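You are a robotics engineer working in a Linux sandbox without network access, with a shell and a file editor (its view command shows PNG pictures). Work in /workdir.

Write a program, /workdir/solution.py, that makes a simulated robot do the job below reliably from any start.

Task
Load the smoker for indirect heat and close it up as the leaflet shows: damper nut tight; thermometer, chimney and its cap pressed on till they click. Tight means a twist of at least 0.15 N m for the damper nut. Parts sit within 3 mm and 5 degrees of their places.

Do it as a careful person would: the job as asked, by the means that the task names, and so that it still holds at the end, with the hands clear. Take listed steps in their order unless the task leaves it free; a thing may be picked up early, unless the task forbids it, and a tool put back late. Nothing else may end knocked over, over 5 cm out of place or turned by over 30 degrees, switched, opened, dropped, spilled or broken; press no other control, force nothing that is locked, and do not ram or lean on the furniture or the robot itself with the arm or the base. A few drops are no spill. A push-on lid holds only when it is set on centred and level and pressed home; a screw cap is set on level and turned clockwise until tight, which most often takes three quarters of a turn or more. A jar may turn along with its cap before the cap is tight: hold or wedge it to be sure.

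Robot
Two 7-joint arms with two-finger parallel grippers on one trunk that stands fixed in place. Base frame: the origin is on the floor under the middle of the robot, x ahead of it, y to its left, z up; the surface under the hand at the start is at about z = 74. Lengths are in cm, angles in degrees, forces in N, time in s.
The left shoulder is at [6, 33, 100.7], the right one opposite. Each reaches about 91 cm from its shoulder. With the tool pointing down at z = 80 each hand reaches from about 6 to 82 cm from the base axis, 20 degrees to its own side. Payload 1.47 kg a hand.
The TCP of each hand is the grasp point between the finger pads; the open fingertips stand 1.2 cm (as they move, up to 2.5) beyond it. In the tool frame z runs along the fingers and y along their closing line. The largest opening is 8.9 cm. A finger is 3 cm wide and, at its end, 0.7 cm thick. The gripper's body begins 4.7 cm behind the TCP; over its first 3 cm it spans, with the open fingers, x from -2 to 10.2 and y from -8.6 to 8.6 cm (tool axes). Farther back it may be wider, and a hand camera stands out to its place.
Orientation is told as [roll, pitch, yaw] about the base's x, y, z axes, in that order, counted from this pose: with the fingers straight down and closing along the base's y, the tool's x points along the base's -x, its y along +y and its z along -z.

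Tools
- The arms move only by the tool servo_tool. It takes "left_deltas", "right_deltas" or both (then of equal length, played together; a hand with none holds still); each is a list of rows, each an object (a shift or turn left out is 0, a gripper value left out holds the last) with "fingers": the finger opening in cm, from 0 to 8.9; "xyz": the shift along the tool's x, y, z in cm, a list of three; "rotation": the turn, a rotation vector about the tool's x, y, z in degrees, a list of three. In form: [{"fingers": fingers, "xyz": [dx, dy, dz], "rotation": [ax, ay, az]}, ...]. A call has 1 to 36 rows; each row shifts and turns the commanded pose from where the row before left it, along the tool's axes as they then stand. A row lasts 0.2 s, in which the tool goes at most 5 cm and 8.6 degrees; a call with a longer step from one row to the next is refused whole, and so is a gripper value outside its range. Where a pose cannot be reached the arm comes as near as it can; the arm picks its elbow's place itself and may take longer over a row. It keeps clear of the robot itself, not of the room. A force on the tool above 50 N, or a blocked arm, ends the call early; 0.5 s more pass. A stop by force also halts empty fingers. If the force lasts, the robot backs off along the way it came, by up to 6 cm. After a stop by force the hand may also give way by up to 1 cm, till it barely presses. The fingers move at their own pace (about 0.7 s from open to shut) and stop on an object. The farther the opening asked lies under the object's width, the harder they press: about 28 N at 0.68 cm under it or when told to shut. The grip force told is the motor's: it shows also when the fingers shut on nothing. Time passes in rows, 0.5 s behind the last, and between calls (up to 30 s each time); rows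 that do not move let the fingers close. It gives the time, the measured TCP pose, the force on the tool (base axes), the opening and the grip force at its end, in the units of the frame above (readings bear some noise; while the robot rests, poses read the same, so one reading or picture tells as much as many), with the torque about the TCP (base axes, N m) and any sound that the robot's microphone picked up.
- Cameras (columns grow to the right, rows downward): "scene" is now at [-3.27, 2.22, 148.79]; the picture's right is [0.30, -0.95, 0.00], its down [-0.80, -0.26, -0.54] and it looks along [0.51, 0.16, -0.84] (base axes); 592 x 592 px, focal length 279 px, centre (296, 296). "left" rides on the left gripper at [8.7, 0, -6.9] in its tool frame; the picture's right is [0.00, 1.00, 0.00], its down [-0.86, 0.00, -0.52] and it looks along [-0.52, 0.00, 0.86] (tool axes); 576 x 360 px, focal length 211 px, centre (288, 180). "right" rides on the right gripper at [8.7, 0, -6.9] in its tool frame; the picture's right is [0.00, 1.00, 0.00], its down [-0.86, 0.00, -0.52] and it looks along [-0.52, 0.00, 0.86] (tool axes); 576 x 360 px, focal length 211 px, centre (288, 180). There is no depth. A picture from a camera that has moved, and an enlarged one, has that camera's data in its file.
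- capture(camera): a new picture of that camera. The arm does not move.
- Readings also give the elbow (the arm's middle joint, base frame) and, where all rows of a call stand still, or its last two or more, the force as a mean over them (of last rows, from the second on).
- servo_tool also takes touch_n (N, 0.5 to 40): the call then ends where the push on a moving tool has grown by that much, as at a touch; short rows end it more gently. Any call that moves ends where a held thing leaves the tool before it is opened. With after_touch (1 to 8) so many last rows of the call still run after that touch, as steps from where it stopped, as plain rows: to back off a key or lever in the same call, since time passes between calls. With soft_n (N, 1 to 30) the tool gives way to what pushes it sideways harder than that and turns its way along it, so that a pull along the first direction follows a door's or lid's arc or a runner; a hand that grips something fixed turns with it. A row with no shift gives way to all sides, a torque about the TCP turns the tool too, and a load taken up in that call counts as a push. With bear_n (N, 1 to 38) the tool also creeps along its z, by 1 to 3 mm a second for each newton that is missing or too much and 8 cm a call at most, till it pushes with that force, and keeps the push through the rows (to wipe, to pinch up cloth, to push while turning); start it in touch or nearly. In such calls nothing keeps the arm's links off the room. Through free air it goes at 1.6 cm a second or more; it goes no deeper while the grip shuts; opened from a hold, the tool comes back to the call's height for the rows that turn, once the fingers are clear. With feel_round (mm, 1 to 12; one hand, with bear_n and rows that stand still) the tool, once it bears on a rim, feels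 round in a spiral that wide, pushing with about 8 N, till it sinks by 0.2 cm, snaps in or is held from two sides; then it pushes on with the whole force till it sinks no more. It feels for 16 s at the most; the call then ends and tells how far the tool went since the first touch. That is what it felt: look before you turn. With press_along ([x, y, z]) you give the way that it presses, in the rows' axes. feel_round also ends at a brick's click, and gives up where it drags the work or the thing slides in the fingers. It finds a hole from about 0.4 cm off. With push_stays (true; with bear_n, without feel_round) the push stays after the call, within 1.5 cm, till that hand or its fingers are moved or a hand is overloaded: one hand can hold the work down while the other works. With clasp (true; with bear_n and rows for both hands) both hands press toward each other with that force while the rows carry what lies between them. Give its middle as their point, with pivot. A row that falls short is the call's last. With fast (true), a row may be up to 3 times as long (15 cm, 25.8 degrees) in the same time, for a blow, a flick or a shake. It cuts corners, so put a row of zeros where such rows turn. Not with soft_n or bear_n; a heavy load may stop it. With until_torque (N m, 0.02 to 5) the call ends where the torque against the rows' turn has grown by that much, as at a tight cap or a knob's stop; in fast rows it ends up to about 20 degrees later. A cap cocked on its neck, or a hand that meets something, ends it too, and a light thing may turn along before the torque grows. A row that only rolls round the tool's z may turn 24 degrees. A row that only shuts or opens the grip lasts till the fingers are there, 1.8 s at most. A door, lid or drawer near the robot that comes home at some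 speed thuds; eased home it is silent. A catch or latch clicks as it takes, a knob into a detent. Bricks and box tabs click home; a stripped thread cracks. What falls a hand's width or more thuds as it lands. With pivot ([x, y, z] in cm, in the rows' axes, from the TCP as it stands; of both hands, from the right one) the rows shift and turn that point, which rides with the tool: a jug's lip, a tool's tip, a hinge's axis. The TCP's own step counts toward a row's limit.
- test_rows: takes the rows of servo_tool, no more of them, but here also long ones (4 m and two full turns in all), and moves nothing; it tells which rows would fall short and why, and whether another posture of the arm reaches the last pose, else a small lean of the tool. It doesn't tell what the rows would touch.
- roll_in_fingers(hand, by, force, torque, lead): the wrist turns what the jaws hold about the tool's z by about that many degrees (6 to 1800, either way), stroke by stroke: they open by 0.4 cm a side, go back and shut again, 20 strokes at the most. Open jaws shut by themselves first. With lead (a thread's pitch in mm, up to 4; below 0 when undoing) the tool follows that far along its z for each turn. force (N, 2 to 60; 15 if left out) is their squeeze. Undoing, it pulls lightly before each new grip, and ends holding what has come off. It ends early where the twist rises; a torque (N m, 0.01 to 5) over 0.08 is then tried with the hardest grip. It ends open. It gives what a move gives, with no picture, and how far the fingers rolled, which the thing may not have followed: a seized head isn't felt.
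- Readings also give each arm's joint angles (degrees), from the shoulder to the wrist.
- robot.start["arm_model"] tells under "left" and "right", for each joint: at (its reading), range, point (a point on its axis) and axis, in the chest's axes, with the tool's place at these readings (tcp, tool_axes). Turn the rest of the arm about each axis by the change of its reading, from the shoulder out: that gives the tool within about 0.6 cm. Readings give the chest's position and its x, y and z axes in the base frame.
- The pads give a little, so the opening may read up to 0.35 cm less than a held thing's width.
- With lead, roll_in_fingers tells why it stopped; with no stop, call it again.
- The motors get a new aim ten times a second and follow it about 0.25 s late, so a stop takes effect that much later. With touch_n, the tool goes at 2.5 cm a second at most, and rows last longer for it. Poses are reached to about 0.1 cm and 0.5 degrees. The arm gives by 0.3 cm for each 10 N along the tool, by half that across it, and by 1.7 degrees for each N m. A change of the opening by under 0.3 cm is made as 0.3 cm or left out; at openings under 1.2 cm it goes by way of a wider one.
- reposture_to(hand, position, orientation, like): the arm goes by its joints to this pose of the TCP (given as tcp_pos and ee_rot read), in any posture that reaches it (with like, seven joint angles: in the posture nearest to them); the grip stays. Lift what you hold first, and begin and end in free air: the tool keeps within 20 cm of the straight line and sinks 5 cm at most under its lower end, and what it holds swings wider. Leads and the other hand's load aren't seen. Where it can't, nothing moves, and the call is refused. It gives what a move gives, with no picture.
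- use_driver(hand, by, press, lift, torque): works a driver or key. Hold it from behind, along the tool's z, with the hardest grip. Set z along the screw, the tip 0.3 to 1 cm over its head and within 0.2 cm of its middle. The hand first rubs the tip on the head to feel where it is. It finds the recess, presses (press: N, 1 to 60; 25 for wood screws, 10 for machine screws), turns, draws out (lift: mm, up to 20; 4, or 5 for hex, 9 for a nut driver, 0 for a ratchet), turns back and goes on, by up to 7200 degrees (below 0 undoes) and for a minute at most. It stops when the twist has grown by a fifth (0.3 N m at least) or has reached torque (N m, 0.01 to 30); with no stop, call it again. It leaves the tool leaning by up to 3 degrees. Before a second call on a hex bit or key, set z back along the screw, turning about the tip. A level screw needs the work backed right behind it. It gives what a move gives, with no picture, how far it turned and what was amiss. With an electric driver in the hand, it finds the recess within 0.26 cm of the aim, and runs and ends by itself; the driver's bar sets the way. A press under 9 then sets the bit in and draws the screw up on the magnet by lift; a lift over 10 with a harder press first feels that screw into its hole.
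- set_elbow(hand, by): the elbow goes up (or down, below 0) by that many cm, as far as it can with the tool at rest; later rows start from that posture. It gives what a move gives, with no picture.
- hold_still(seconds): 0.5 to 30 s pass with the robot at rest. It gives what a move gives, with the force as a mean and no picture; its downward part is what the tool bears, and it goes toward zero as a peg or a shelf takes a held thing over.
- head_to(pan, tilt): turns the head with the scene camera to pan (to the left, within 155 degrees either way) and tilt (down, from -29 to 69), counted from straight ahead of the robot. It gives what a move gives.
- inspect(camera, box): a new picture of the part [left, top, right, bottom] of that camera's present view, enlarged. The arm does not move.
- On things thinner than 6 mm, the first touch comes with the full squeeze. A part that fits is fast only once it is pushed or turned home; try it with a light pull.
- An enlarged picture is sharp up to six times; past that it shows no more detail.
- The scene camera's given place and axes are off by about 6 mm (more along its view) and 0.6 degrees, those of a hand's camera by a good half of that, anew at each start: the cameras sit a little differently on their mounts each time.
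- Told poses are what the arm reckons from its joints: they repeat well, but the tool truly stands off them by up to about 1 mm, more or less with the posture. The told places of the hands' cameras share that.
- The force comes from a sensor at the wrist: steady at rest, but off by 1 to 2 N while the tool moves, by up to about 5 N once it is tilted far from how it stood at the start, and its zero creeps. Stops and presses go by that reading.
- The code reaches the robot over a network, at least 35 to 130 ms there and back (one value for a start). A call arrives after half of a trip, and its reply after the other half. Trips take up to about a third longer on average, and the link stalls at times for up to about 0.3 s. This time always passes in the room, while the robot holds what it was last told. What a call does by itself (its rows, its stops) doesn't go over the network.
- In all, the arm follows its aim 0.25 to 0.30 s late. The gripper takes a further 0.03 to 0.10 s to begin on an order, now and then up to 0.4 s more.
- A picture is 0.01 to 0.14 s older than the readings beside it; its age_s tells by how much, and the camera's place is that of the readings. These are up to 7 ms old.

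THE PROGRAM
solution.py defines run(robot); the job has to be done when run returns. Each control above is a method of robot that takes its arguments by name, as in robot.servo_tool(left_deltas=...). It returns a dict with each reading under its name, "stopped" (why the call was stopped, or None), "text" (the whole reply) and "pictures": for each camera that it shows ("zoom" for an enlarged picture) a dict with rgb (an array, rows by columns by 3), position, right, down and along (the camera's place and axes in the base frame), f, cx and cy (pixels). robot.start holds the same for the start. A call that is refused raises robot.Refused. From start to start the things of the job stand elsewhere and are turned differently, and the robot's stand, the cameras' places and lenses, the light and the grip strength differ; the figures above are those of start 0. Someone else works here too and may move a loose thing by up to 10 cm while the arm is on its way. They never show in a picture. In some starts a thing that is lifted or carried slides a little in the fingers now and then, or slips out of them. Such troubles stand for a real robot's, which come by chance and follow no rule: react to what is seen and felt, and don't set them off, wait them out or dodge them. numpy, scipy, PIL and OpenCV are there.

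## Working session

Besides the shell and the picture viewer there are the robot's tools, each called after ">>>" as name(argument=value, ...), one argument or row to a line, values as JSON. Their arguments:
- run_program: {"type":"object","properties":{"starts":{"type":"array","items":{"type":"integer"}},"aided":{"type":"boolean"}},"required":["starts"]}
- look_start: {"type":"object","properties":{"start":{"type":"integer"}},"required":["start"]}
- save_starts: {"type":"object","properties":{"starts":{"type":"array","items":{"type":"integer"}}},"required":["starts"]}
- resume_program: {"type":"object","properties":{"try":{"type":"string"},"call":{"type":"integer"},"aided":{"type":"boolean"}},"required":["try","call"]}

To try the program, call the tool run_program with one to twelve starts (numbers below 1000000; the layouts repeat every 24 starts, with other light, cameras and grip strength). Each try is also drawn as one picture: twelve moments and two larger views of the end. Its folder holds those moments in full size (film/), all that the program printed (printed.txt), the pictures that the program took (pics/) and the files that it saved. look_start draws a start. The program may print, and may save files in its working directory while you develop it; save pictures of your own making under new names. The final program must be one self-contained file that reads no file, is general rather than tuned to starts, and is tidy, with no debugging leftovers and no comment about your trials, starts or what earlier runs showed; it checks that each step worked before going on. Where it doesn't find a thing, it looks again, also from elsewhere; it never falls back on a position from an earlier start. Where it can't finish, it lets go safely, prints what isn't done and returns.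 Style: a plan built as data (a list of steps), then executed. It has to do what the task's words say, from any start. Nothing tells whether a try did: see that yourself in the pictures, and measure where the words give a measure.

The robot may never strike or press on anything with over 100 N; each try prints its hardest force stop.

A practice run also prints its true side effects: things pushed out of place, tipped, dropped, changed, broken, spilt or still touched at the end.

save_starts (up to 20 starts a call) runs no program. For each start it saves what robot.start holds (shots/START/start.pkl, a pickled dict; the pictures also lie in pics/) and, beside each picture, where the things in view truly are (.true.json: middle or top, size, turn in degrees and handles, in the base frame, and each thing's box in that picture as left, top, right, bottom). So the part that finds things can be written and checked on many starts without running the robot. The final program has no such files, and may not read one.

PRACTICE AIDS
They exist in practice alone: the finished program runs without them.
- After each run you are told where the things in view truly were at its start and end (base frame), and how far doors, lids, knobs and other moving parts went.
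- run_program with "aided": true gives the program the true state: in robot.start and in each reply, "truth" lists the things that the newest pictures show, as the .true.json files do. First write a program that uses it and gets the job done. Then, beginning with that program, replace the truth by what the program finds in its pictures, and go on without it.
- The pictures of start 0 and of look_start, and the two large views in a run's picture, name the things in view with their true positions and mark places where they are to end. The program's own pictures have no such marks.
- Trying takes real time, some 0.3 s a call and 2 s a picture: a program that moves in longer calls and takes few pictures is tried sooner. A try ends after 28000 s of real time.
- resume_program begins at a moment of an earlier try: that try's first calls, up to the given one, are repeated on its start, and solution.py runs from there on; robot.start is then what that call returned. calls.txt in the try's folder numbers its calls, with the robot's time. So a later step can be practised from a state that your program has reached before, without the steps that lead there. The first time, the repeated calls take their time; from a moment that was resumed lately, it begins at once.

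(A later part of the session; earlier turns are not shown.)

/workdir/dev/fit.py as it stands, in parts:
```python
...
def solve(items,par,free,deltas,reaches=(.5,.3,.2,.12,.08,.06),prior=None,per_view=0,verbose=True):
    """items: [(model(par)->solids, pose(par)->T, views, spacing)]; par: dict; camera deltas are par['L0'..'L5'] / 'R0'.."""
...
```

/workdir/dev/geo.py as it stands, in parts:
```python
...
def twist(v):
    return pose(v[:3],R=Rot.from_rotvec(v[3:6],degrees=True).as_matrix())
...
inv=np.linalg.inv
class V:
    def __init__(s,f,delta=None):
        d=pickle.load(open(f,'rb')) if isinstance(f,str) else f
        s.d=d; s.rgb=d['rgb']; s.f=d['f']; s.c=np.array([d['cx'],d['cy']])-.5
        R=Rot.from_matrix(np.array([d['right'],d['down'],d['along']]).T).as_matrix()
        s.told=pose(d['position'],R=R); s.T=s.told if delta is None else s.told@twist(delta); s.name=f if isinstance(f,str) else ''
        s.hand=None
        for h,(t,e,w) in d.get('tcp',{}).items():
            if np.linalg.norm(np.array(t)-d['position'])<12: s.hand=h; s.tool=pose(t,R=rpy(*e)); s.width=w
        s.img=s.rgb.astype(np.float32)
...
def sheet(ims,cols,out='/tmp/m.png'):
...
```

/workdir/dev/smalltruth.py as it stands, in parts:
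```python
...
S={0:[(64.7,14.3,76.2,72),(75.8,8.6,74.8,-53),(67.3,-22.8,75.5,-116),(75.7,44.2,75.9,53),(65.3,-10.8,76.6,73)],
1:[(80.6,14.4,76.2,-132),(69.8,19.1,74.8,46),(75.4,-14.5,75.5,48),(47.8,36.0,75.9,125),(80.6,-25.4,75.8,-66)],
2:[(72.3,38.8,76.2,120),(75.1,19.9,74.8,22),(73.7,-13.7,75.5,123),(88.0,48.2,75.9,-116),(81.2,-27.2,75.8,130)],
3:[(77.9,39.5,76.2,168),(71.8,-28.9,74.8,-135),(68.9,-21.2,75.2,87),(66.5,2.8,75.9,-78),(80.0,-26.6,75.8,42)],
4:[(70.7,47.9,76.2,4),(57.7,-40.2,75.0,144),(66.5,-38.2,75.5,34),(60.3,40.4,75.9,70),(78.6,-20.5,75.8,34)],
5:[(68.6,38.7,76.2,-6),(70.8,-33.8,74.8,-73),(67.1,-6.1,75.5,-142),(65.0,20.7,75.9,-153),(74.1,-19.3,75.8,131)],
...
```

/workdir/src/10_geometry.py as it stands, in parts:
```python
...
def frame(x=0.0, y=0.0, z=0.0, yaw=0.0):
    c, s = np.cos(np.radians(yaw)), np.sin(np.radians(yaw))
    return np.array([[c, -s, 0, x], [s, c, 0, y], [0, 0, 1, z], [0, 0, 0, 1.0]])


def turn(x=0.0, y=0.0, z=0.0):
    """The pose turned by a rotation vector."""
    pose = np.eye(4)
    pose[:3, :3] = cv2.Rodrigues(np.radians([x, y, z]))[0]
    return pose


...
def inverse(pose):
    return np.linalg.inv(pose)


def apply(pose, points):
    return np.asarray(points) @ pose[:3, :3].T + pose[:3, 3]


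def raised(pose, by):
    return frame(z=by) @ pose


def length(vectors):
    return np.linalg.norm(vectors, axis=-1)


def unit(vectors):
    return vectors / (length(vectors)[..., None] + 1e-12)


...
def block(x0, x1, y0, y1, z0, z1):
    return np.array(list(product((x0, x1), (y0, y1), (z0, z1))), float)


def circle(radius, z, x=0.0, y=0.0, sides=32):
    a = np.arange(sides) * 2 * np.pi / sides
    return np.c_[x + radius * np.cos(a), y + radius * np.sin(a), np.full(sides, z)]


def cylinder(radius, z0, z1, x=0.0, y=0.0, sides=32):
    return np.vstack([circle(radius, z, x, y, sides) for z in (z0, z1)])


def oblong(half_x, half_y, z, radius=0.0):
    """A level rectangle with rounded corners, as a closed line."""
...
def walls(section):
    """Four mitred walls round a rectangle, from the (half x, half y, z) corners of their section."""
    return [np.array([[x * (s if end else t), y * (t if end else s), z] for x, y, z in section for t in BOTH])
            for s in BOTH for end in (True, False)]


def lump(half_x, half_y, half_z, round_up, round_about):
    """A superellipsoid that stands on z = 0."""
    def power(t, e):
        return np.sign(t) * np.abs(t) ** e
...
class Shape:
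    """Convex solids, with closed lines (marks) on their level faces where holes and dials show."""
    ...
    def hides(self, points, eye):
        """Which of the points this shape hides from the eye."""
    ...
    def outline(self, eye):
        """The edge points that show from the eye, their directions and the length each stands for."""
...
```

View /tmp/m.png

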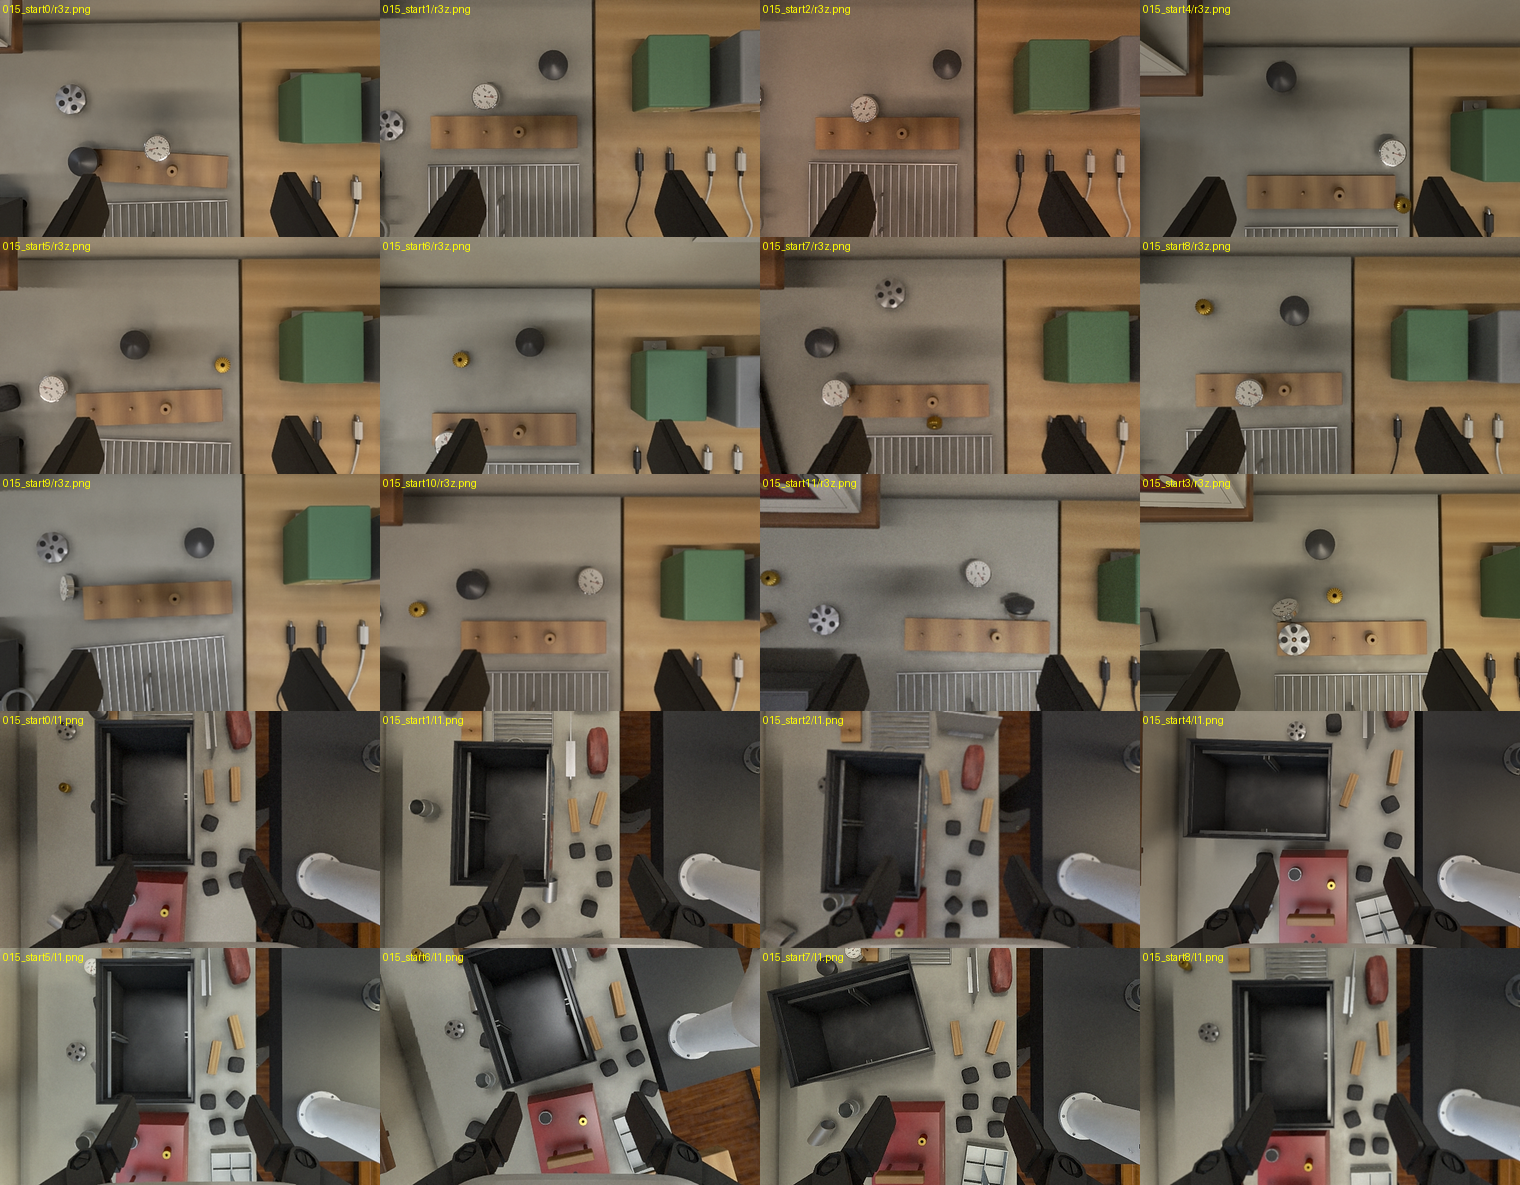

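```bash
cd /workdir && cat > src/20_models.py <<'EOF'
# ------------------------------------------------------------------------------------------ models

class Hold(NamedTuple):
    """A family of grips. The pads close along the part's y on a point; the other fields list the choices."""
    point: tuple
    width: float
    squeeze: float                # the opening asked lies this far under the width
    depths: tuple                 # how far the fingertips pass the point, best first
    pitches: tuple = (0,)         # turns of the tool about the closing line
    rolls: tuple = (0,)           # turns of the tool about its x
    slides: tuple = (0,)          # shifts of the tool along its x
    spins: tuple = (0,)           # turns of the whole grip about the part's z
    cost: float = 0.0


@dataclass(eq=False)
class Kind:
    name: str
    shape: Shape
    fold: int = 1                 # how often it looks the same in one turn about z; 0 if it is round
    tone: tuple = None            # log brightness, log red/green and log blue/green against the bench
    tone_spread: tuple = (0.5, 0.12, 0.12)
    rests: tuple = (np.eye(4),)   # how it may lie on a level surface, the upright pose first
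    flips: tuple = (np.eye(4),)   # other turns that leave it the same
    holds: tuple = ()
    weight: float = 0.0
    may_drop: float = 0.0         # the height over its place from which it may be let go
    hollow: list = None           # solids that stand in the gripper's way, where they differ from the shape

    @property
    def bulk(self):
        return self.hollow or self.shape.solids

    def symmetries(self):
        return [flip @ frame(yaw=360 * k / max(self.fold, 1)) for flip in self.flips for k in range(max(self.fold, 1))]


def lying(shape, tilt, about="y"):
    """The pose of a shape that is tilted and rests on z = 0."""
    pose = turn(**{about: tilt})
    return raised(pose, -apply(pose, shape.corners)[:, 2].min())


def upside_down(height, about="y"):
    return frame(z=height) @ turn(**{about: 180})


def vent_holes(x, z):
    return [circle(0.55, z, x + dx, dy, 16) for dx, dy in ((1.6, 0), (-1.6, 0), (0, 1.6), (0, -1.6))]


def bench_shape():
    return Shape([block(-32.8, 32.8, -49, 49, -3, 0), block(21.9, 32.8, -22.4, 22.4, 15.5, 16.9)], spacing=1.0)


def firebox_shape():
    lip = walls([(14.05, 9.55, 11.1), (14.05, 9.55, 12.3), (13.85, 9.35, 12.3), (13.65, 9.15, 11.9), (13.65, 9.15, 11.1)])
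    body = walls([(13.5 - t, 9 - t, z) for t in (0, 0.3) for z in (2.5, 11.5)])
    rails = [block(-13.2, 13.2, 8.1 * s, 8.7 * s, 9.5, 9.8) for s in BOTH]
    guides = [np.array([[x * t, y * s, z] for y in (7.4, 8.7)
                        for x, z in ((0.2, 3), (0.6, 3), (0.6, 9.3), (0.4, 9.3), (0.2, 8.6))]) for s in BOTH for t in BOTH]
    floor, ring = block(-13.2, 13.2, -8.7, 8.7, 2.5, 3), cylinder(2.42, 6.1, 6.6, 16.3)
    return Shape(lip + body + rails + guides + [floor, ring], [circle(2.1, 6.6, 16.3)], spacing=0.4)


def lid_shape():
    body = np.vstack([oblong(13.5, 9, 0), oblong(13.5, 9, 1.2), oblong(12.35, 7.85, 6.2)])
    stud, socket = cylinder(0.3, 6.2, 8.3, -7.5, 0, 16), cylinder(0.9, 6.2, 8.2, 6.6, -4.2)
    collar = np.vstack([cylinder(1.6, 6.2, 7.35, 8.8, 4), circle(1.46, 7.5, 8.8, 4)])
    handle = block(-0.9, 0.9, -5, 5, 8.8, 10.4)
    marks = vent_holes(-7.5, 6.2) + [circle(0.28, 8.2, 6.6, -4.2, 12), circle(1.35, 7.5, 8.8, 4)]
    return Shape([body, stud, socket, collar, handle], marks)


def basket_shape():
    rim = walls([(5.4 - t, 7.75 - t, z) for t in (0, 0.3) for z in (0, 2.2)])
    dividers = [block(-0.11, 0.11, -7.45, 7.45, 0, 1.6)] + [block(-5.1, 5.1, y - 0.11, y + 0.11, 0, 1.6) for y in (2.5, -2.5)]
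    return Shape(rim + dividers + [block(-5.3, 5.3, -7.6, 7.6, 0, 0.3), block(-0.1, 0.1, -1.6, 1.6, 1, 6)])


def stick_shape():
    return Shape([np.vstack([block(-1.2, 1.2, -4.5, 4.5, 0.15, 2.25), block(-1.05, 1.05, -4.5, 4.5, 0, 2.4)])])


def grate_shape():
    bars = [rod((1.41 * k, -8.3, 0.31), (1.41 * k, 8.3, 0.31), 0.16) for k in range(-9, 10)]
    sides = [rod((-13, 8.36 * s, 0.2), (13, 8.36 * s, 0.2), 0.19) for s in BOTH]
    handle = [rod((0, -2.4, 3.57), (0, 2.4, 3.57), 0.22)] + [rod((0, 3 * s, 0.3), (0, 3 * s, 3), 0.22) for s in BOTH]
    return Shape(bars + sides + handle, spacing=0.8)


def cap_shape():
    hat = np.vstack([cylinder(2.4, 1.95, 2.76), circle(0.48, 3.6)])
    return Shape([cylinder(1.55, 0, 0.96), cylinder(1.96, 0.96, 1.17), cylinder(1.24, 1.17, 1.95), hat])


def steps(first, last, step):
    return tuple(sorted(np.arange(first, last + step / 2, step), key=abs))


PIPE_LENGTH = 5.3
ALL_ROUND = steps(0, 345, 15)
SHAPES = {
    "briquette": Shape([lump(2.12, 2.12, 1.4, 0.69, 0.47)]),
    "stick": stick_shape(),
    "meat": Shape([lump(2.85, 6, 2, 0.58, 0.63)]),
    "baffle": Shape([block(-0.12, 0.12, -8, 8, 0, 6.4), block(-1.3, 1.3, -4.7, 4.7, 0, 0.3)]),
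    "pan": Shape([np.vstack([oblong(5.4, 7.75, 4.2, 1.2), oblong(4.9, 7.3, 0, 1)])], [oblong(5.28, 7.63, 4.2, 1.1)]),
    "cup": Shape([cylinder(1.96, 0, 4.5), cylinder(2.35, 2.24, 2.66)], [circle(1.8, 4.5)]),
    "damper": Shape([cylinder(2.64, 0, 0.8, sides=12)], vent_holes(0, 0.8) + [circle(0.37, 0.8, sides=12)]),
    "nut": Shape([cylinder(0.75, 0, 0.55), cylinder(1.3, 0.55, 1.6)], [circle(0.3, 1.6, sides=12)]),
    "thermometer": Shape([cylinder(0.22, 0, 2.05, sides=12), cylinder(1.95, 2.05, 2.9), cylinder(2.15, 2.9, 3.1)],
                         [circle(1.89, 3.1)]),
    "pipe": Shape([cylinder(1.95, 0, PIPE_LENGTH)], [circle(1.65, 0), circle(1.65, PIPE_LENGTH)]),
    "cap": cap_shape(),
}

BENCH = Kind("bench", bench_shape())
BOARD = Kind("fittings board", Shape([block(-12.2, 12.2, -2.75, 2.75, 0, 0.8), cylinder(0.9, 0.8, 3, 3),
                                      *(cylinder(0.24, 0.8, 1.8, x, sides=12) for x in (-2.9, -9.25))]))
FIREBOX = Kind("firebox", firebox_shape())
LID = Kind("lid", lid_shape())
BASKET = Kind("charcoal basket", basket_shape(), fold=2)
BRIQUETTE = Kind("briquette", SHAPES["briquette"], fold=4)
STICK = Kind("hickory stick", SHAPES["stick"], fold=2)
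PAN = Kind("drip pan", SHAPES["pan"], fold=2)
BAFFLE = Kind("heat baffle", SHAPES["baffle"], fold=2)
GRATE = Kind("cooking grate", grate_shape(), fold=2)
MEAT = Kind("brisket", SHAPES["meat"], fold=2)
CUP = Kind("grease cup", SHAPES["cup"], fold=0)
DAMPER = Kind("vent damper", SHAPES["damper"], fold=4)
NUT = Kind("damper nut", SHAPES["nut"], fold=0)
THERMOMETER = Kind("thermometer", SHAPES["thermometer"], fold=0, rests=(np.eye(4), lying(SHAPES["thermometer"], 49)))
PIPE = Kind("chimney pipe", SHAPES["pipe"], fold=0, rests=(np.eye(4), lying(SHAPES["pipe"], 90)), flips=(np.eye(4), upside_down(PIPE_LENGTH)))
CAP = Kind("chimney cap", SHAPES["cap"], fold=0, rests=(np.eye(4), lying(SHAPES["cap"], 66)))


@dataclass(eq=False)
class Thing:
    kind: Kind
    pose: np.ndarray
    support: float = 0.0          # how well its edges showed when it was last fitted
    base: "Thing" = None          # what it has been put in or on

    @property
    def middle(self):
        return apply(self.pose, self.kind.shape.middle)


# The gripper, in the tool frame.

def fingertip(opening):
    """How far the fingertips stand beyond the TCP."""
    return np.sqrt(5.5 ** 2 - (opening / 2 - 0.86) ** 2) - 2.96


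def finger_solids(opening):
    tip, half = fingertip(opening), opening / 2
    swing = np.arcsin((half - 0.9) / 5.5) + np.radians(23)
    knuckle = np.array([3.5 + 5.1 * np.sin(swing), -9.1 + 5.1 * np.cos(swing)])
    disc = circle(0.62, 0, sides=8)[:, :2]
    pad = [(half + y, tip - z) for y, z in ((0, 0), (0.7, 0), (1.4, 1.2), (1.4, 3.9), (0, 4.3))]
    links = [*pad[3:], (half + 2.5, tip - 5), *(disc + (half + 2.6, tip - 6.1)), *(disc + knuckle), (3.5, -9.1)]
    return [np.array([[x * width, y * side, z] for y, z in section for x in BOTH])
            for section, width in ((pad, 1.5), (links, 1.3)) for side in BOTH]


PALM = np.vstack([block(-2.4, 2.4, -4.2, 4.2, -4.4, -4.4), block(-3.7, 3.7, -5.2, 5.2, -7, -7)])
HAND_SOLIDS = [PALM, block(-3.7, 3.7, -5.2, 5.2, -15.4, -7), block(-5.7, -3.3, -1.8, 1.8, -11.7, -8),
               np.vstack([block(7.4, 10.9, -1.5, 1.5, -9.8, -7.4), block(8.8, 9.9, -1.5, 1.5, -6.4, -6.4),
                          block(3, 3, -1.5, 1.5, -14, -9)]),
               cylinder(4.7, -30, -15.4, sides=16)]
CAMERA_MOUNT = np.array([[0, -0.8557, -0.5174, 8.67], [1, 0, 0, 0], [0, -0.5174, 0.8557, -6.9], [0, 0, 0, 1]])
EOF
cat > src/30_vision.py <<'EOF'
# ------------------------------------------------------------------------------------------ vision

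class Camera:
    """A hand camera. Its offset from the told place is learnt from the pictures."""

    def __init__(self):
        self.offset = np.zeros(6)
        self.certainty = np.diag(np.repeat([0.3, 0.4], 3) ** -2)


class View:
    """One picture of a hand camera, with the pose of the tool that carried it."""

    def __init__(self, picture, camera, tool, opening):
        axes = Rotation.from_matrix(np.array([picture[k] for k in ("right", "down", "along")]).T)
        self.told = frame(*picture["position"])
        self.told[:3, :3] = axes.as_matrix()
        self.camera, self.tool = camera, tool
        self.focal, self.centre = picture["f"], np.array([picture["cx"], picture["cy"]]) - 0.5
        self.image = np.sqrt(picture["rgb"].astype(np.float32)) * 16
        self.size = np.array(self.image.shape[1::-1])
        self.blind = self.cover([apply(tool, solid) for solid in finger_solids(opening) + [PALM]], 0.1)

    @property
    def pose(self):
        return self.told @ twist(self.camera.offset)

    @property
    def eye(self):
        return self.pose[:3, 3]

    def project(self, points):
        local = apply(inverse(self.pose), points)
        depth = np.maximum(local[..., 2], 0.3)
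        return self.focal * local[..., :2] / depth[..., None] + self.centre, depth

    def cover(self, solids, margin):
        """A mask of the pixels that convex solids take up."""
        mask = np.zeros(self.size[::-1], np.uint8)
        for solid in solids:
            pixels, depth = self.project(solid)
            if depth.max() > 1:
                rim = cv2.convexHull(np.clip(pixels, -2e4, 2e4).round().astype(np.int32))
                cv2.fillConvexPoly(mask, rim, 1)
                cv2.polylines(mask, [rim], True, 1, int(2 * margin * self.focal / np.median(depth)) + 1)
        return mask

    def shows(self, points, blind=None):
        """Which points lie in the picture and clear of the gripper."""
        pixels, depth = self.project(points)
        inside = np.all((pixels > 3) & (pixels < self.size - 4), axis=-1) & (depth > 2)
        u, v = np.where(inside[..., None], pixels, 0).round().astype(int).T
        return inside & ((self.blind if blind is None else blind)[v, u] == 0)

    def sample(self, pixels):
        pixels = pixels.astype(np.float32)
        return cv2.remap(self.image, pixels[..., 0], pixels[..., 1], cv2.INTER_LINEAR, borderMode=cv2.BORDER_REPLICATE)

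    @cached_property
    def white(self):
        """The colour of the bench top: the commonest of the pale colours at the height of the table."""
        spots = np.array(list(product(np.arange(24, 86, 1.5), np.arange(-35, 60, 1.5), [TABLE])))
        spots = spots[self.shows(spots)]
        if len(spots) < 20:
            return np.full(3, 190, np.float32)
        tones = np.log(self.sample(self.project(spots)[0][None])[0] + 1)
        pale = tones[(np.ptp(tones, axis=1) < 0.2) & (tones[:, 1] > np.percentile(tones[:, 1], 80) - 0.25)]
        return np.exp(np.median(pale if len(pale) > 5 else tones, axis=0))

    def tones(self, colours):
        """Log brightness, log red/green and log blue/green of colours against the bench top."""
        level = 2 * np.log((colours + 8) / (self.white + 8))
        return np.stack([level[..., 1], level[..., 0] - level[..., 1], level[..., 2] - level[..., 1]], axis=-1)

    @cached_property
    def grain(self):
        """The size of gradient that is no more than noise."""
        return float(np.median(np.abs(cv2.Sobel(self.image[..., 1], cv2.CV_32F, 1, 0)))) / 8

    def find_edges(self, points, along, reach):
        """Looks across each model edge for the nearest edge in the picture, up to reach away.

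        Returns the normals of the planes of sight, the distances to the edges found and their strengths.
        """
        pixels, depth = self.project(points)
        tangent = unit(self.project(points + 0.01 * along)[0] - pixels)
        normal = np.c_[-tangent[:, 1], tangent[:, 0]]
        scale = max(1.0, self.focal / np.median(depth) / 30)
        span = max(reach * self.focal / np.median(depth) / scale, 1.5)
        offsets = np.arange(-int(span) - 4, int(span) + 4.1, 0.5)
        grid = pixels[:, None, None] + scale * (offsets[:, None, None] * normal[:, None, None]
                                                + np.arange(-2, 3)[:, None] * tangent[:, None, None])
        strips = self.sample(grid.reshape(len(points), -1, 2)).reshape(len(points), len(offsets), 5, 3)
        slope = 2 * length(gaussian_filter1d(strips.mean(2), 1.8, axis=1, order=1))
        drift = length(strips[:, :, 3:].mean(2) - strips[:, :, :2].mean(2)) / 3
        strength = slope ** 2 / (slope ** 2 + (1.5 + 2 * self.grain) ** 2 + 2 * drift ** 2)
        peak = np.zeros_like(slope, bool)
        peak[:, 1:-1] = (slope[:, 1:-1] > slope[:, :-2]) & (slope[:, 1:-1] >= slope[:, 2:])
        merit = peak * (np.abs(offsets) <= span) * strength * slope ** 0.2 * np.exp(-1.4 * (offsets / span) ** 2)
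        rows, best = np.arange(len(points)), np.clip(merit.argmax(1), 1, len(offsets) - 2)
        before, top, after = (slope[rows, best + k] for k in (-1, 0, 1))
        offset = offsets[best] + 0.25 * np.clip((before - after) / (before - 2 * top + after - 1e-9), -2, 2)
        found = pixels + scale * offset[:, None] * normal
        rays = np.c_[(found - self.centre) / self.focal, np.ones(len(found))]
        sight = unit(np.cross(rays, np.c_[tangent, np.zeros(len(found))])) @ self.pose[:3, :3].T
        return sight, np.sum(sight * (points - self.eye), axis=1), strength[rows, best] * (merit.max(1) > 0)


def hidden_by(things, points, eye):
    hidden = np.zeros(len(points), bool)
    for thing in things:
        rays, to_middle = eye - points, thing.middle - points
        share = np.clip(np.sum(rays * to_middle, axis=1) / np.sum(rays ** 2, axis=1), 0, 1)
        index = np.flatnonzero((length(to_middle - share[:, None] * rays) < thing.kind.shape.radius) & ~hidden)
        if len(index):
            into = inverse(thing.pose)
            hidden[index] = thing.kind.shape.hides(apply(into, points[index]), apply(into, eye))
    return hidden


def visible_edges(thing, view, others, most=400):
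    """The thing's edge points (in its own frame) that the view shows, with directions and weights."""
    if not view.shows(apply(thing.pose, thing.kind.shape.surface)).any():
        return None
    points, along, span = thing.kind.shape.outline(apply(inverse(thing.pose), view.eye))
    index = np.flatnonzero(view.shows(apply(thing.pose, points)))
    stride = len(index) // most + 1
    index = index[::stride]
    index = index[~hidden_by([t for t in others if t is not thing], apply(thing.pose, points[index]), view.eye)]
    return (points[index], along[index], span[index] * stride) if len(index) > 5 else None


ON_TABLE = (2, 2, 0.001, 0.01, 0.01, 20)
ANY_WAY = (1, 1, 1, 15, 15, 20)
COARSE, FINE = (0.6, 0.4, 0.25, 0.15, 0.1), (0.25, 0.15, 0.1, 0.08)


def fit(things, views, others=(), spread=ON_TABLE, reaches=COARSE, axes=np.eye(4), calibrate=False):
    """Moves the things till their edges lie on those in the views, and notes how well they then do.

    spread tells how far each may be off, along and about the given axes. With calibrate the
    cameras' offsets are improved too. Returns the length of edge that was seen of each thing.
    """
    cameras = list({view.camera: None for view in views}) if calibrate else []
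    count = 6 * (len(things) + len(cameras))
    prior = np.zeros((count, count))
    prior[:6 * len(things), :6 * len(things)] = np.diag(np.tile(np.power(spread, -2.0), len(things)))
    for k, camera in enumerate(cameras, len(things)):
        prior[6 * k:6 * k + 6, 6 * k:6 * k + 6] = camera.certainty
    moved, edges, turned = np.zeros(count), {}, axes[:3, :3]
    for stage, reach in enumerate((*reaches, None)):
        rows, misses, weights, widths = [], [], [], []
        found, seen = np.zeros(len(things)), np.zeros(len(things))
        for (i, thing), view in product(enumerate(things), views):
            if stage % 2 == 0:
                edges[thing, view] = visible_edges(thing, view, others)
            if edges[thing, view] is None:
                continue
            points, along, span = edges[thing, view]
            points = apply(thing.pose, points)
            pixel = np.median(length(points - view.eye)) / view.focal
            sight, miss, strength = view.find_edges(points, along @ thing.pose[:3, :3].T, reach or 0.15)
            blur = np.hypot(0.6 * pixel, 0.04)
            found[i] += np.sum(span * strength * np.exp(-0.5 * (miss / (1.5 * blur)) ** 2)) / blur
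            seen[i] += span.sum() / blur
            row = np.zeros((len(points), count))
            row[:, 6 * i:6 * i + 6] = np.c_[sight @ turned, np.radians(np.cross(points - thing.middle, sight)) @ turned]
            if calibrate:
                k, own = 6 * (len(things) + cameras.index(view.camera)), view.pose[:3, :3]
                row[:, k:k + 6] = -np.c_[sight @ own, np.radians(np.cross(points - view.eye, sight)) @ own]
            rows.append(row)
            misses.append(miss)
            weights.append(strength * span / blur ** 2 / np.sqrt(1 + span.sum() / 10))
            widths.append(np.full(len(miss), max(0.35 * (reach or 0), 1.3 * blur)))
        if reach is None or not rows:
            break
        rows, misses, weights, widths = map(np.concatenate, (rows, misses, weights, widths))
        step = np.zeros(count)
        for _ in range(5):
            trusted = rows.T * weights / (1 + ((misses + rows @ step) / widths) ** 2) ** 2
            normal = trusted @ rows + prior
            step = -np.linalg.solve(normal, trusted @ misses + prior @ moved)
        moved += step
        for thing, motion in zip(things, step.reshape(-1, 6)):
            pivot = frame(*thing.middle)
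            thing.pose = pivot @ twist(np.r_[turned @ motion[:3], turned @ motion[3:]]) @ inverse(pivot) @ thing.pose
        for camera, motion in zip(cameras, step.reshape(-1, 6)[len(things):]):
            camera.offset = camera.offset + motion
    for thing, good, total in zip(things, found, seen):
        thing.support = good / (total + 1e-9)
    for k, camera in enumerate(cameras, len(things)):
        camera.certainty = np.linalg.inv(np.linalg.inv(normal)[6 * k:6 * k + 6, 6 * k:6 * k + 6]
                                         + np.diag(np.repeat([0.02, 0.04], 3) ** 2))
    return seen


def tone_of(thing, views, others=()):
    """The median tone of a thing's upper side in the views."""
    points = apply(thing.pose, thing.kind.shape.middle + 0.8 * (top_points(thing.kind, thing.pose) - thing.kind.shape.middle))
    tones = [np.zeros((0, 3))]
    for view in views:
        shown = points[view.shows(points)]
        shown = shown[~hidden_by([t for t in others if t is not thing], shown, view.eye)]
        if len(shown):
            tones.append(view.tones(view.sample(view.project(shown)[0][None])[0]))
    tones = np.vstack(tones)
    return np.median(tones, axis=0) if len(tones) else np.zeros(3)


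def top_points(kind, pose):
    """Points of the surface that show from above, in the kind's own frame."""
    points = kind.shape.surface
    points = points[~kind.shape.hides(points, apply(inverse(pose), pose[:3, 3] + (0, 0, 500)))]
    return points[::len(points) // 60 + 1]


def tone_match(kind, tones):
    if kind.tone is None:
        return np.ones(np.shape(tones)[:-1], np.float32)
    return 1 / (1 + 0.25 * np.sum(np.square((tones - np.float32(kind.tone)) / np.float32(kind.tone_spread)), axis=-1))


class Sweep:
    """The views laid over each other on level planes, where a part's outline shows at its own height."""

    CELL, STEP, TURNS = 0.3, 0.5, 8

    def __init__(self, views, low, high, masked=()):
        self.low = np.array(low, float)
        self.size = tuple(((np.array(high) - low) / self.CELL).astype(int))
        self.views = [(v, 1 - (v.blind | v.cover([apply(t.pose, t.kind.shape.hull) for t in masked], 0.2))) for v in views]
        self.levels = {}

    def level(self, z):
        """Edge strength by direction, and tone, on the plane nearest to z."""
        key = round((z - TABLE) / self.STEP)
        if key not in self.levels:
            self.levels[key] = self.merge(TABLE + key * self.STEP)
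        return self.levels[key]

    def merge(self, z):
        cells = np.array([[0, self.CELL, self.low[0]], [self.CELL, 0, self.low[1]], [0, 0, z], [0, 0, 1]])
        x, y = np.meshgrid(*(low + self.CELL * np.arange(n, dtype=np.float32) for low, n in zip(self.low, self.size)),
                           indexing="ij")
        total, weights = np.zeros((*self.size, 5), np.float32), np.zeros(self.size, np.float32)
        for view, free in self.views:
            lens = np.array([[view.focal, 0, view.centre[0]], [0, view.focal, view.centre[1]], [0, 0, 1]])
            warp = lens @ inverse(view.pose)[:3] @ cells
            eye = view.eye
            blurred = cv2.GaussianBlur(view.image, None, max(0.4, 0.4 * self.CELL * view.focal / (eye[2] - z)))
            flat = cv2.warpPerspective(blurred, warp, self.size[::-1], flags=cv2.WARP_INVERSE_MAP | cv2.INTER_LINEAR)
            valid = cv2.warpPerspective(free, warp, self.size[::-1], flags=cv2.WARP_INVERSE_MAP | cv2.INTER_NEAREST)
            ahead = (x - eye[0]) * view.pose[0, 2] + (y - eye[1]) * view.pose[1, 2] + (z - eye[2]) * view.pose[2, 2] > 2
            steep = (eye[2] - z) ** 2 / ((x - eye[0]) ** 2 + (y - eye[1]) ** 2 + (eye[2] - z) ** 2)
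            weight = (cv2.erode(valid, None) * ahead * steep ** 2).astype(np.float32)
            dx, dy = cv2.Sobel(flat, cv2.CV_32F, 0, 1) / 8, cv2.Sobel(flat, cv2.CV_32F, 1, 0) / 8
            xx, yy, xy = (cv2.transform(p, np.ones((1, 3))) for p in (dx * dx, dy * dy, dx * dy))
            energy = xx + yy + 60
            total += weight[..., None] * np.dstack([(xx - yy) / energy, 2 * xy / energy, view.tones(flat)])
            weights += weight
        cos, sin = (cv2.GaussianBlur(total[..., k] / (weights + 0.1), None, 0.7) for k in (0, 1))
        doubled = 2 * np.pi * np.arange(self.TURNS) / self.TURNS
        return ([np.float32(np.cos(a)) * cos + np.float32(np.sin(a)) * sin for a in doubled],
                total[..., 2:] / (weights[..., None] + 1e-6))

    def gather(self, total, plane, point):
        """Adds what the plane holds at an offset from each cell."""
        shifts = np.round(point[:2] / self.CELL).astype(int)
        if np.all(np.abs(shifts) < self.size):
            to = tuple(slice(max(-s, 0), n - max(s, 0)) for s, n in zip(shifts, self.size))
            source = tuple(slice(max(s, 0), n - max(-s, 0)) for s, n in zip(shifts, self.size))
            total[to] += plane[source]

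    def candidates(self, kind, rest, count, yaws=None):
        """The likeliest poses of a kind that lies in a rest pose (which holds its height), with their scores."""
        shape = kind.shape
        points, along, span = shape.outline(apply(inverse(rest), apply(rest, shape.middle) + (0, 0, 300)))
        points, along = apply(rest, points), along @ rest[:3, :3].T
        span = span * (np.abs(along[:, 2]) < 0.8)
        chosen = np.searchsorted(np.cumsum(span), (np.arange(90) + 0.5) / 90 * span.sum())
        points, along = points[chosen], along[chosen]
        tops = apply(rest, shape.middle + 0.7 * (top_points(kind, rest)[::4] - shape.middle))
        height = np.percentile(points[:, 2], 70)
        likeness = tone_match(kind, self.level(height)[1])
        if yaws is None:
            arc = 360 if rest[2, 2] < 0.99 else 360 / kind.fold if kind.fold else 0
            yaws = np.linspace(0, arc, int(arc / min(15, 40 / shape.radius)) + 1, endpoint=False)
        best, best_yaw = np.full(self.size, -1, np.float32), np.zeros(self.size, np.float32)
        for yaw in yaws:
            edges, tones = np.zeros(self.size, np.float32), np.zeros(self.size, np.float32)
            directions = np.arctan2(along[:, 1], along[:, 0]) + np.radians(yaw + 90)
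            for point, direction in zip(apply(frame(yaw=yaw), points), directions):
                self.gather(edges, self.level(point[2])[0][round(direction / np.pi * self.TURNS) % self.TURNS], point)
            for point in apply(frame(yaw=yaw), tops):
                self.gather(tones, likeness, point)
            score = (edges / len(points) + 0.05) * tones / len(tops)
            best_yaw[score > best] = yaw
            np.maximum(best, score, out=best)
        peaks = np.argwhere(best == cv2.dilate(best, np.ones((9, 9), np.uint8)))
        peaks = peaks[np.argsort(-best[tuple(peaks.T)])[:count]]
        return [(best[i, j], frame(*(self.low + self.CELL * np.array([i, j])), 0, best_yaw[i, j]) @ rest) for i, j in peaks]
EOF
cat > dev/build.py <<'EOF'
import glob,sys
files=sorted(glob.glob('/workdir/src/[0-9]*.py'))
src='\n\n'.join(open(f).read().rstrip('\n')+'\n' for f in files)
open('/workdir/dev/sol.py','w').write(src)
if len(sys.argv)>1:
    extra=''.join('\n\n'+open(f).read() for f in sys.argv[1:] if f!='final')
    open('/workdir/solution.py','w').write(src+extra)
print(src.count('\n'),'lines')
EOF
cat > dev/off.py <<'EOF'
"""offline helpers"""
import sys,pickle,json,time,glob
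sys.path.insert(0,'/workdir/dev')
from sol import *
from geo import sheet
import smalltruth
np.set_printoptions(precision=2,suppress=True,linewidth=160)
def tool_of(t,e):
    T=frame(*t); T[:3,:3]=Rotation.from_euler('xyz',e,degrees=True).as_matrix()@np.diag([-1.,1,-1]); return T
def load(f,cams,hand=None):
    d=pickle.load(open(f,'rb'))
    for h,(t,e,w) in d['tcp'].items():
        if np.linalg.norm(np.array(t)-d['position'])<12:
            v=View(d,cams[h],tool_of(t,e),w); v.rgb=d['rgb']; v.name=f; return v
NAMES={'smoker firebox':FIREBOX,'charcoal basket':BASKET,'charcoal briquette':BRIQUETTE,'hickory stick':STICK,'heat baffle':BAFFLE,'drip pan':PAN,'cooking grate':GRATE,'peppered brisket piece':MEAT,'smoker lid':LID,'vent damper':DAMPER,'grease cup':CUP,'damper nut':NUT,'lid thermometer':THERMOMETER,'chimney pipe':PIPE,'chimney cap':CAP,'fittings board':BOARD}
def truth(s):
    out=[]
    for t in json.load(open(f'/workdir/runs/007_start{s}/truth.json')):
        k=NAMES.get(t['name'])
        if k and k not in(CUP,NUT,THERMOMETER,PIPE,CAP): out.append((k,np.array(t['centre']),t['yaw']))
    for k,t in zip((CUP,NUT,THERMOMETER,PIPE,CAP),smalltruth.S[s]): out.append((k,np.array(t[:3]),t[3]))
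    return out
def overlay(v,things,gamma=.7,scale=1,others=None,crop=None,col=(0,255,0)):
    rgb=np.clip((v.image/16)**2,0,255)
    im=cv2.resize((255*(rgb/255.)**gamma).astype(np.uint8),None,fx=scale,fy=scale,interpolation=cv2.INTER_CUBIC); allp=[]
    for t in things:
        e=visible_edges(t,v,things if others is None else others,2000)
        if e is None: continue
        uv=(v.project(apply(t.pose,e[0]))[0]+.5)*scale-.5; allp.append(uv)
        for u in uv: cv2.circle(im,tuple(np.round(u*16).astype(int)),8,col,-1,cv2.LINE_AA,4)
    c,_=cv2.findContours(cv2.resize(v.blind,None,fx=scale,fy=scale,interpolation=cv2.INTER_NEAREST),cv2.RETR_LIST,cv2.CHAIN_APPROX_SIMPLE); cv2.drawContours(im,c,-1,(0,160,255),1)
    if crop and allp:
        uv=np.vstack(allp); a=np.maximum(uv.min(0)-crop,0).astype(int); b=(uv.max(0)+crop).astype(int); im=im[a[1]:b[1],a[0]:b[0]]
    return im
EOF
python dev/build.py && cat > dev/t1.py <<'EOF'
from off import *
for s in map(int,sys.argv[1:]):
    cams={h:Camera() for h in HANDS}
    V=[load(f'/workdir/runs/015_start{s}/{h}{i}.pkl',cams) for h in'lr' for i in range(4)]
    t0=time.time(); sw=Sweep(V,(14,-52),(98,76))
    tr=truth(s)
    c=sw.candidates(BENCH,frame(z=TABLE),2,[0]); print('bench',[(round(float(a),2),p[:2,3]) for a,p in c],time.time()-t0)
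    for k in dict.fromkeys(k for k,_,_ in tr):
        t0=time.time(); c=[]
        for r in k.rests: c+=sw.candidates(k,raised(r,TABLE),30)
        c.sort(key=lambda a:-a[0]); rk=[]
        for kk,p,y in tr:
            if kk is k:
                d=[np.linalg.norm(apply(q,k.shape.middle)[:2]-p[:2]) for _,q in c]; i=[i for i,x in enumerate(d) if x<1.2]
                rk.append((i[0],round(float(c[i[0]][0]),2)) if i else None)
        print(k.name,rk,np.array([a for a,_ in c[:8]]),round(time.time()-t0,1))
EOF
python dev/t1.py 3 2
```

```text
681 lines
bench [(0.56, array([56.3,  2. ])), (0.38, array([48.5,  2. ]))] 0.17370247840881348
firebox [None] [0.56 0.45 0.42 0.41 0.37 0.36 0.35 0.33] 1.4
charcoal basket [(0, 0.48)] [0.48 0.35 0.35 0.34 0.33 0.29 0.29 0.29] 0.3
briquette [(4, 0.61), (0, 0.76), (2, 0.74), (3, 0.69), (1, 0.74), (5, 0.6)] [0.76 0.74 0.74 0.69 0.61 0.6  0.5  0.44] 0.1
hickory stick [(12, 0.58), (5, 0.62)] [0.69 0.67 0.66 0.66 0.64 0.62 0.61 0.61] 0.1
heat baffle [(5, 0.67)] [0.72 0.68 0.68 0.67 0.67 0.67 0.65 0.63] 0.3
drip pan [(0, 0.67)] [0.67 0.54 0.52 0.52 0.49 0.47 0.46 0.44] 0.3
cooking grate [(3, 0.33)] [0.34 0.34 0.33 0.33 0.32 0.31 0.31 0.31] 0.6
brisket [(0, 0.65)] [0.65 0.47 0.47 0.45 0.45 0.42 0.42 0.41] 0.2
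lid [(0, 0.46)] [0.46 0.35 0.35 0.32 0.32 0.31 0.3  0.3 ] 1.1
vent damper [(7, 0.3)] [0.41 0.39 0.39 0.38 0.37 0.37 0.35 0.3 ] 0.0
grease cup [(4, 0.49)] [0.57 0.57 0.55 0.54 0.49 0.47 0.41 0.39] 0.1
damper nut [(0, 0.51)] [0.51 0.44 0.34 0.33 0.3  0.3  0.3  0.28] 0.0
thermometer [None] [0.62 0.61 0.6  0.58 0.56 0.53 0.53 0.51] 0.2
chimney pipe [None] [0.52 0.52 0.49 0.49 0.49 0.48 0.48 0.48] 0.2
chimney cap [(0, 0.68)] [0.68 0.66 0.64 0.61 0.59 0.59 0.59 0.58] 0.2
bench [(0.51, array([61.4, 17. ])), (0.36, array([51.8, 17. ]))] 0.15015459060668945
firebox [(0, 0.5)] [0.5  0.4  0.39 0.31 0.3  0.29 0.29 0.29] 1.4
charcoal basket [(0, 0.42)] [0.42 0.33 0.29 0.29 0.26 0.26 0.25 0.25] 0.4
briquette [(0, 0.78), (2, 0.72), (4, 0.71), (3, 0.71), (1, 0.75), (5, 0.68)] [0.78 0.75 0.72 0.71 0.71 0.68 0.57 0.5 ] 0.0
hickory stick [(26, 0.48), None] [0.64 0.63 0.61 0.61 0.6  0.59 0.56 0.55] 0.1
heat baffle [(24, 0.51)] [0.62 0.62 0.62 0.61 0.61 0.59 0.59 0.59] 0.3
drip pan [(0, 0.6)] [0.6  0.52 0.5  0.48 0.47 0.47 0.46 0.45] 0.3
cooking grate [(1, 0.38)] [0.38 0.38 0.37 0.34 0.29 0.28 0.26 0.26] 0.4
brisket [(0, 0.63)] [0.63 0.45 0.43 0.43 0.43 0.42 0.42 0.42] 0.2
lid [(0, 0.51)] [0.51 0.3  0.29 0.29 0.29 0.29 0.28 0.28] 1.2
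vent damper [(15, 0.24)] [0.43 0.42 0.42 0.41 0.4  0.38 0.34 0.28] 0.0
grease cup [(1, 0.46)] [0.67 0.46 0.44 0.44 0.41 0.4  0.4  0.38] 0.1
damper nut [(1, 0.38)] [0.45 0.38 0.36 0.34 0.31 0.3  0.3  0.3 ] 0.0
thermometer [(1, 0.61)] [0.68 0.61 0.54 0.53 0.52 0.51 0.48 0.47] 0.2
chimney pipe [None] [0.65 0.5  0.49 0.49 0.48 0.48 0.48 0.48] 0.2
chimney cap [(1, 0.64)] [0.7  0.64 0.56 0.54 0.53 0.52 0.52 0.52] 0.2
```

```bash
cd /workdir && wc -l src/* && cat > dev/t2.py <<'EOF'
from off import *
import collections
R=collections.defaultdict(list)
for s in range(12):
    cams={h:Camera() for h in HANDS}
    V=[load(f'/workdir/runs/015_start{s}/{h}{i}.pkl',cams) for h in'lr' for i in range(4)]
    Z=[load(f'/workdir/runs/015_start{s}/{h}{i}z.pkl',cams) for h in'lr' for i in range(4)]
    tr=truth(s); things=[]; t0=time.time()
    for k,p,y in tr:
        rest=k.rests[1] if k is PIPE else np.eye(4)
        T=frame(yaw=y+(90 if k is PIPE else 0))@rest; m=apply(T,k.shape.middle); T=frame(*(p-m))@T
        t=Thing(k,T); t.p=p; t.y=y
        if k is PIPE or abs(T[2,3]-74)<.12:
            if k is not PIPE: t.pose[2,3]=74
            things.append(t)
    big=[]
    for t in things:
        if t.kind in(FIREBOX,LID):
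            m=t.middle; c=[Thing(t.kind,frame(*m)@frame(yaw=a)@frame(*-m)@t.pose) for a in(0,180)]
            for x in c: fit([x],V)
            t.pose=max(c,key=lambda x:x.support).pose; big.append(t)
    fit([t for t in things if t.kind in(FIREBOX,LID,BASKET,PAN,STICK,BRIQUETTE)],V+Z,things,calibrate=True)
    for t in things:
        fit([t],V+Z,things)
        R[t.kind.name].append([*(t.middle-t.p)[:2],t.support,*tone_of(t,V,things)])
    print(s,cams['left'].offset,cams['right'].offset,np.sqrt(np.diag(np.linalg.inv(cams['left'].certainty))),round(time.time()-t0,1))
    if s==3: sheet([overlay(v,things) for v in (V[1],Z[0],Z[2],Z[4],Z[6],Z[7])],3)
for k,r in R.items():
    r=np.array(r); print(k,len(r),'xy',r[:,:2].mean(0),r[:,:2].std(0),'sup',np.percentile(r[:,2],[0,50,100]),'tone',np.median(r[:,3:],0),r[:,3:].min(0),r[:,3:].max(0))
EOF
python dev/t2.py
```

```text
   25 src/00_head.py
  176 src/10_geometry.py
  173 src/20_models.py
  301 src/30_vision.py
  675 total
0 [ 0.14  0.   -0.14  0.09 -0.04  0.24] [ 0.03  0.05 -0.3   0.06  0.06  0.5 ] [0.06 0.06 0.03 0.1  0.08 0.05] 3.5
1 [-0.05  0.09 -0.21  0.04 -0.23  0.01] [-0.24  0.24  0.03 -0.23  0.21 -0.21] [0.08 0.09 0.05 0.12 0.11 0.07] 3.4
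2 [-0.15  0.03 -0.29  0.09 -0.03 -0.07] [-0.52  0.42 -0.09  0.43  0.12 -0.09] [0.06 0.06 0.04 0.09 0.08 0.06] 3.5
3 [-0.19  0.2  -0.37  0.11 -0.01 -0.07] [ 0.02 -0.2   0.53 -0.41  0.23 -0.12] [0.05 0.06 0.03 0.09 0.07 0.05] 3.4
4 [-0.05 -0.06 -0.09  0.22 -0.02 -0.38] [ 0.36 -0.19  0.35 -0.08 -0.51  0.16] [0.06 0.07 0.04 0.1  0.09 0.06] 3.1
5 [-0.18 -0.18 -0.14  0.22  0.19  0.18] [ 0.15 -0.12  0.12  0.1   0.01  0.39] [0.06 0.06 0.03 0.09 0.08 0.05] 3.6
6 [-0.33  0.15 -0.27  0.05  0.01  0.1 ] [ 0.04 -0.37 -0.36 -0.13  0.    0.  ] [0.07 0.08 0.03 0.09 0.09 0.08] 4.3
7 [ 0.07 -0.13  0.33  0.11 -0.27 -0.09] [ 0.07 -0.2   0.07 -0.22 -0.31  0.09] [0.06 0.06 0.04 0.09 0.09 0.05] 3.5
8 [ 0.02 -0.    0.37 -0.26  0.17  0.17] [-0.06  0.17  0.09 -0.02  0.19  0.29] [0.06 0.06 0.03 0.1  0.08 0.06] 3.4
9 [-0.11  0.01 -0.41  0.07  0.58  0.55] [-0.32 -0.1   0.28 -0.45  0.13  0.05] [0.06 0.06 0.04 0.09 0.09 0.06] 3.5
10 [-0.46  0.28 -0.37  0.16  0.4  -0.22] [-0.06 -0.1  -0.19  0.14 -0.07  0.04] [0.09 0.08 0.05 0.12 0.14 0.06] 3.7
11 [ 0.13 -0.03 -0.24  0.15  0.18  0.72] [-0.19 -0.28 -0.1   0.3   0.04 -0.08] [0.05 0.06 0.03 0.09 0.07 0.05] 4.2
charcoal basket 12 xy [-0.03 -0.  ] [0.11 0.08] sup [0.58 0.67 0.77] tone [ 0.28 -0.03  0.07] [ 0.13 -0.05  0.04] [ 0.4  -0.02  0.08]
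briquette 72 xy [-0.08  0.  ] [0.12 0.09] sup [0.36 0.9  0.96] tone [-0.98 -0.01  0.07] [-1.24 -0.04  0.03] [-0.81  0.01  0.11]
hickory stick 24 xy [-0.07 -0.01] [0.13 0.08] sup [0.49 0.71 0.78] tone [-0.04  0.21 -0.29] [-0.35  0.17 -0.33] [ 0.06  0.23 -0.26]
heat baffle 12 xy [-0.06  0.07] [0.14 0.11] sup [0.64 0.74 0.77] tone [-0.28 -0.01  0.04] [-0.4  -0.02  0.02] [ 0.04 -0.    0.08]
drip pan 12 xy [-0.02 -0.01] [0.21 0.13] sup [0.68 0.77 0.83] tone [ 0.55 -0.04  0.09] [ 0.45 -0.06  0.05] [ 0.71 -0.01  0.16]
cooking grate 12 xy [-0.04  0.01] [0.09 0.06] sup [0.53 0.68 0.74] tone [-0.09 -0.    0.02] [-0.15 -0.01  0.  ] [-0.05  0.    0.03]
brisket 12 xy [-0.06 -0.  ] [0.15 0.12] sup [0.68 0.74 0.79] tone [-0.63  0.55 -0.03] [-0.77  0.52 -0.05] [-0.59  0.56 -0.02]
lid 12 xy [0.03 0.  ] [0.09 0.13] sup [0.41 0.73 0.82] tone [-0.78  0.65  0.03] [-0.87  0.48  0.01] [-0.5   0.7   0.06]
vent damper 11 xy [-0.04  0.01] [0.12 0.12] sup [0.37 0.58 0.72] tone [-0.25 -0.01  0.05] [-0.3  -0.02  0.  ] [-0.02  0.02  0.06]
grease cup 12 xy [ 0.04 -0.02] [0.09 0.09] sup [0.44 0.58 0.66] tone [-0.74 -0.03  0.03] [-1.12 -0.04 -0.  ] [-0.48 -0.02  0.04]
damper nut 10 xy [-0.   -0.09] [0.1  0.12] sup [0.36 0.68 0.81] tone [-0.46  0.21 -0.81] [-0.6   0.06 -0.95] [-0.27  0.24 -0.08]
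thermometer 7 xy [0.02 0.02] [0.07 0.08] sup [0.57 0.61 0.67] tone [ 0.33 -0.01  0.03] [ 0.21 -0.01  0.01] [0.38 0.   0.05]
chimney pipe 12 xy [-0.01 -0.01] [0.09 0.11] sup [0.19 0.47 0.66] tone [-0.29 -0.01  0.05] [-0.55 -0.03 -0.  ] [0.02 0.01 0.08]
chimney cap 10 xy [0.04 0.08] [0.16 0.16] sup [0.2  0.68 0.8 ] tone [-0.86 -0.    0.03] [-0.97 -0.02 -0.  ] [-0.8   0.02  0.06]
```

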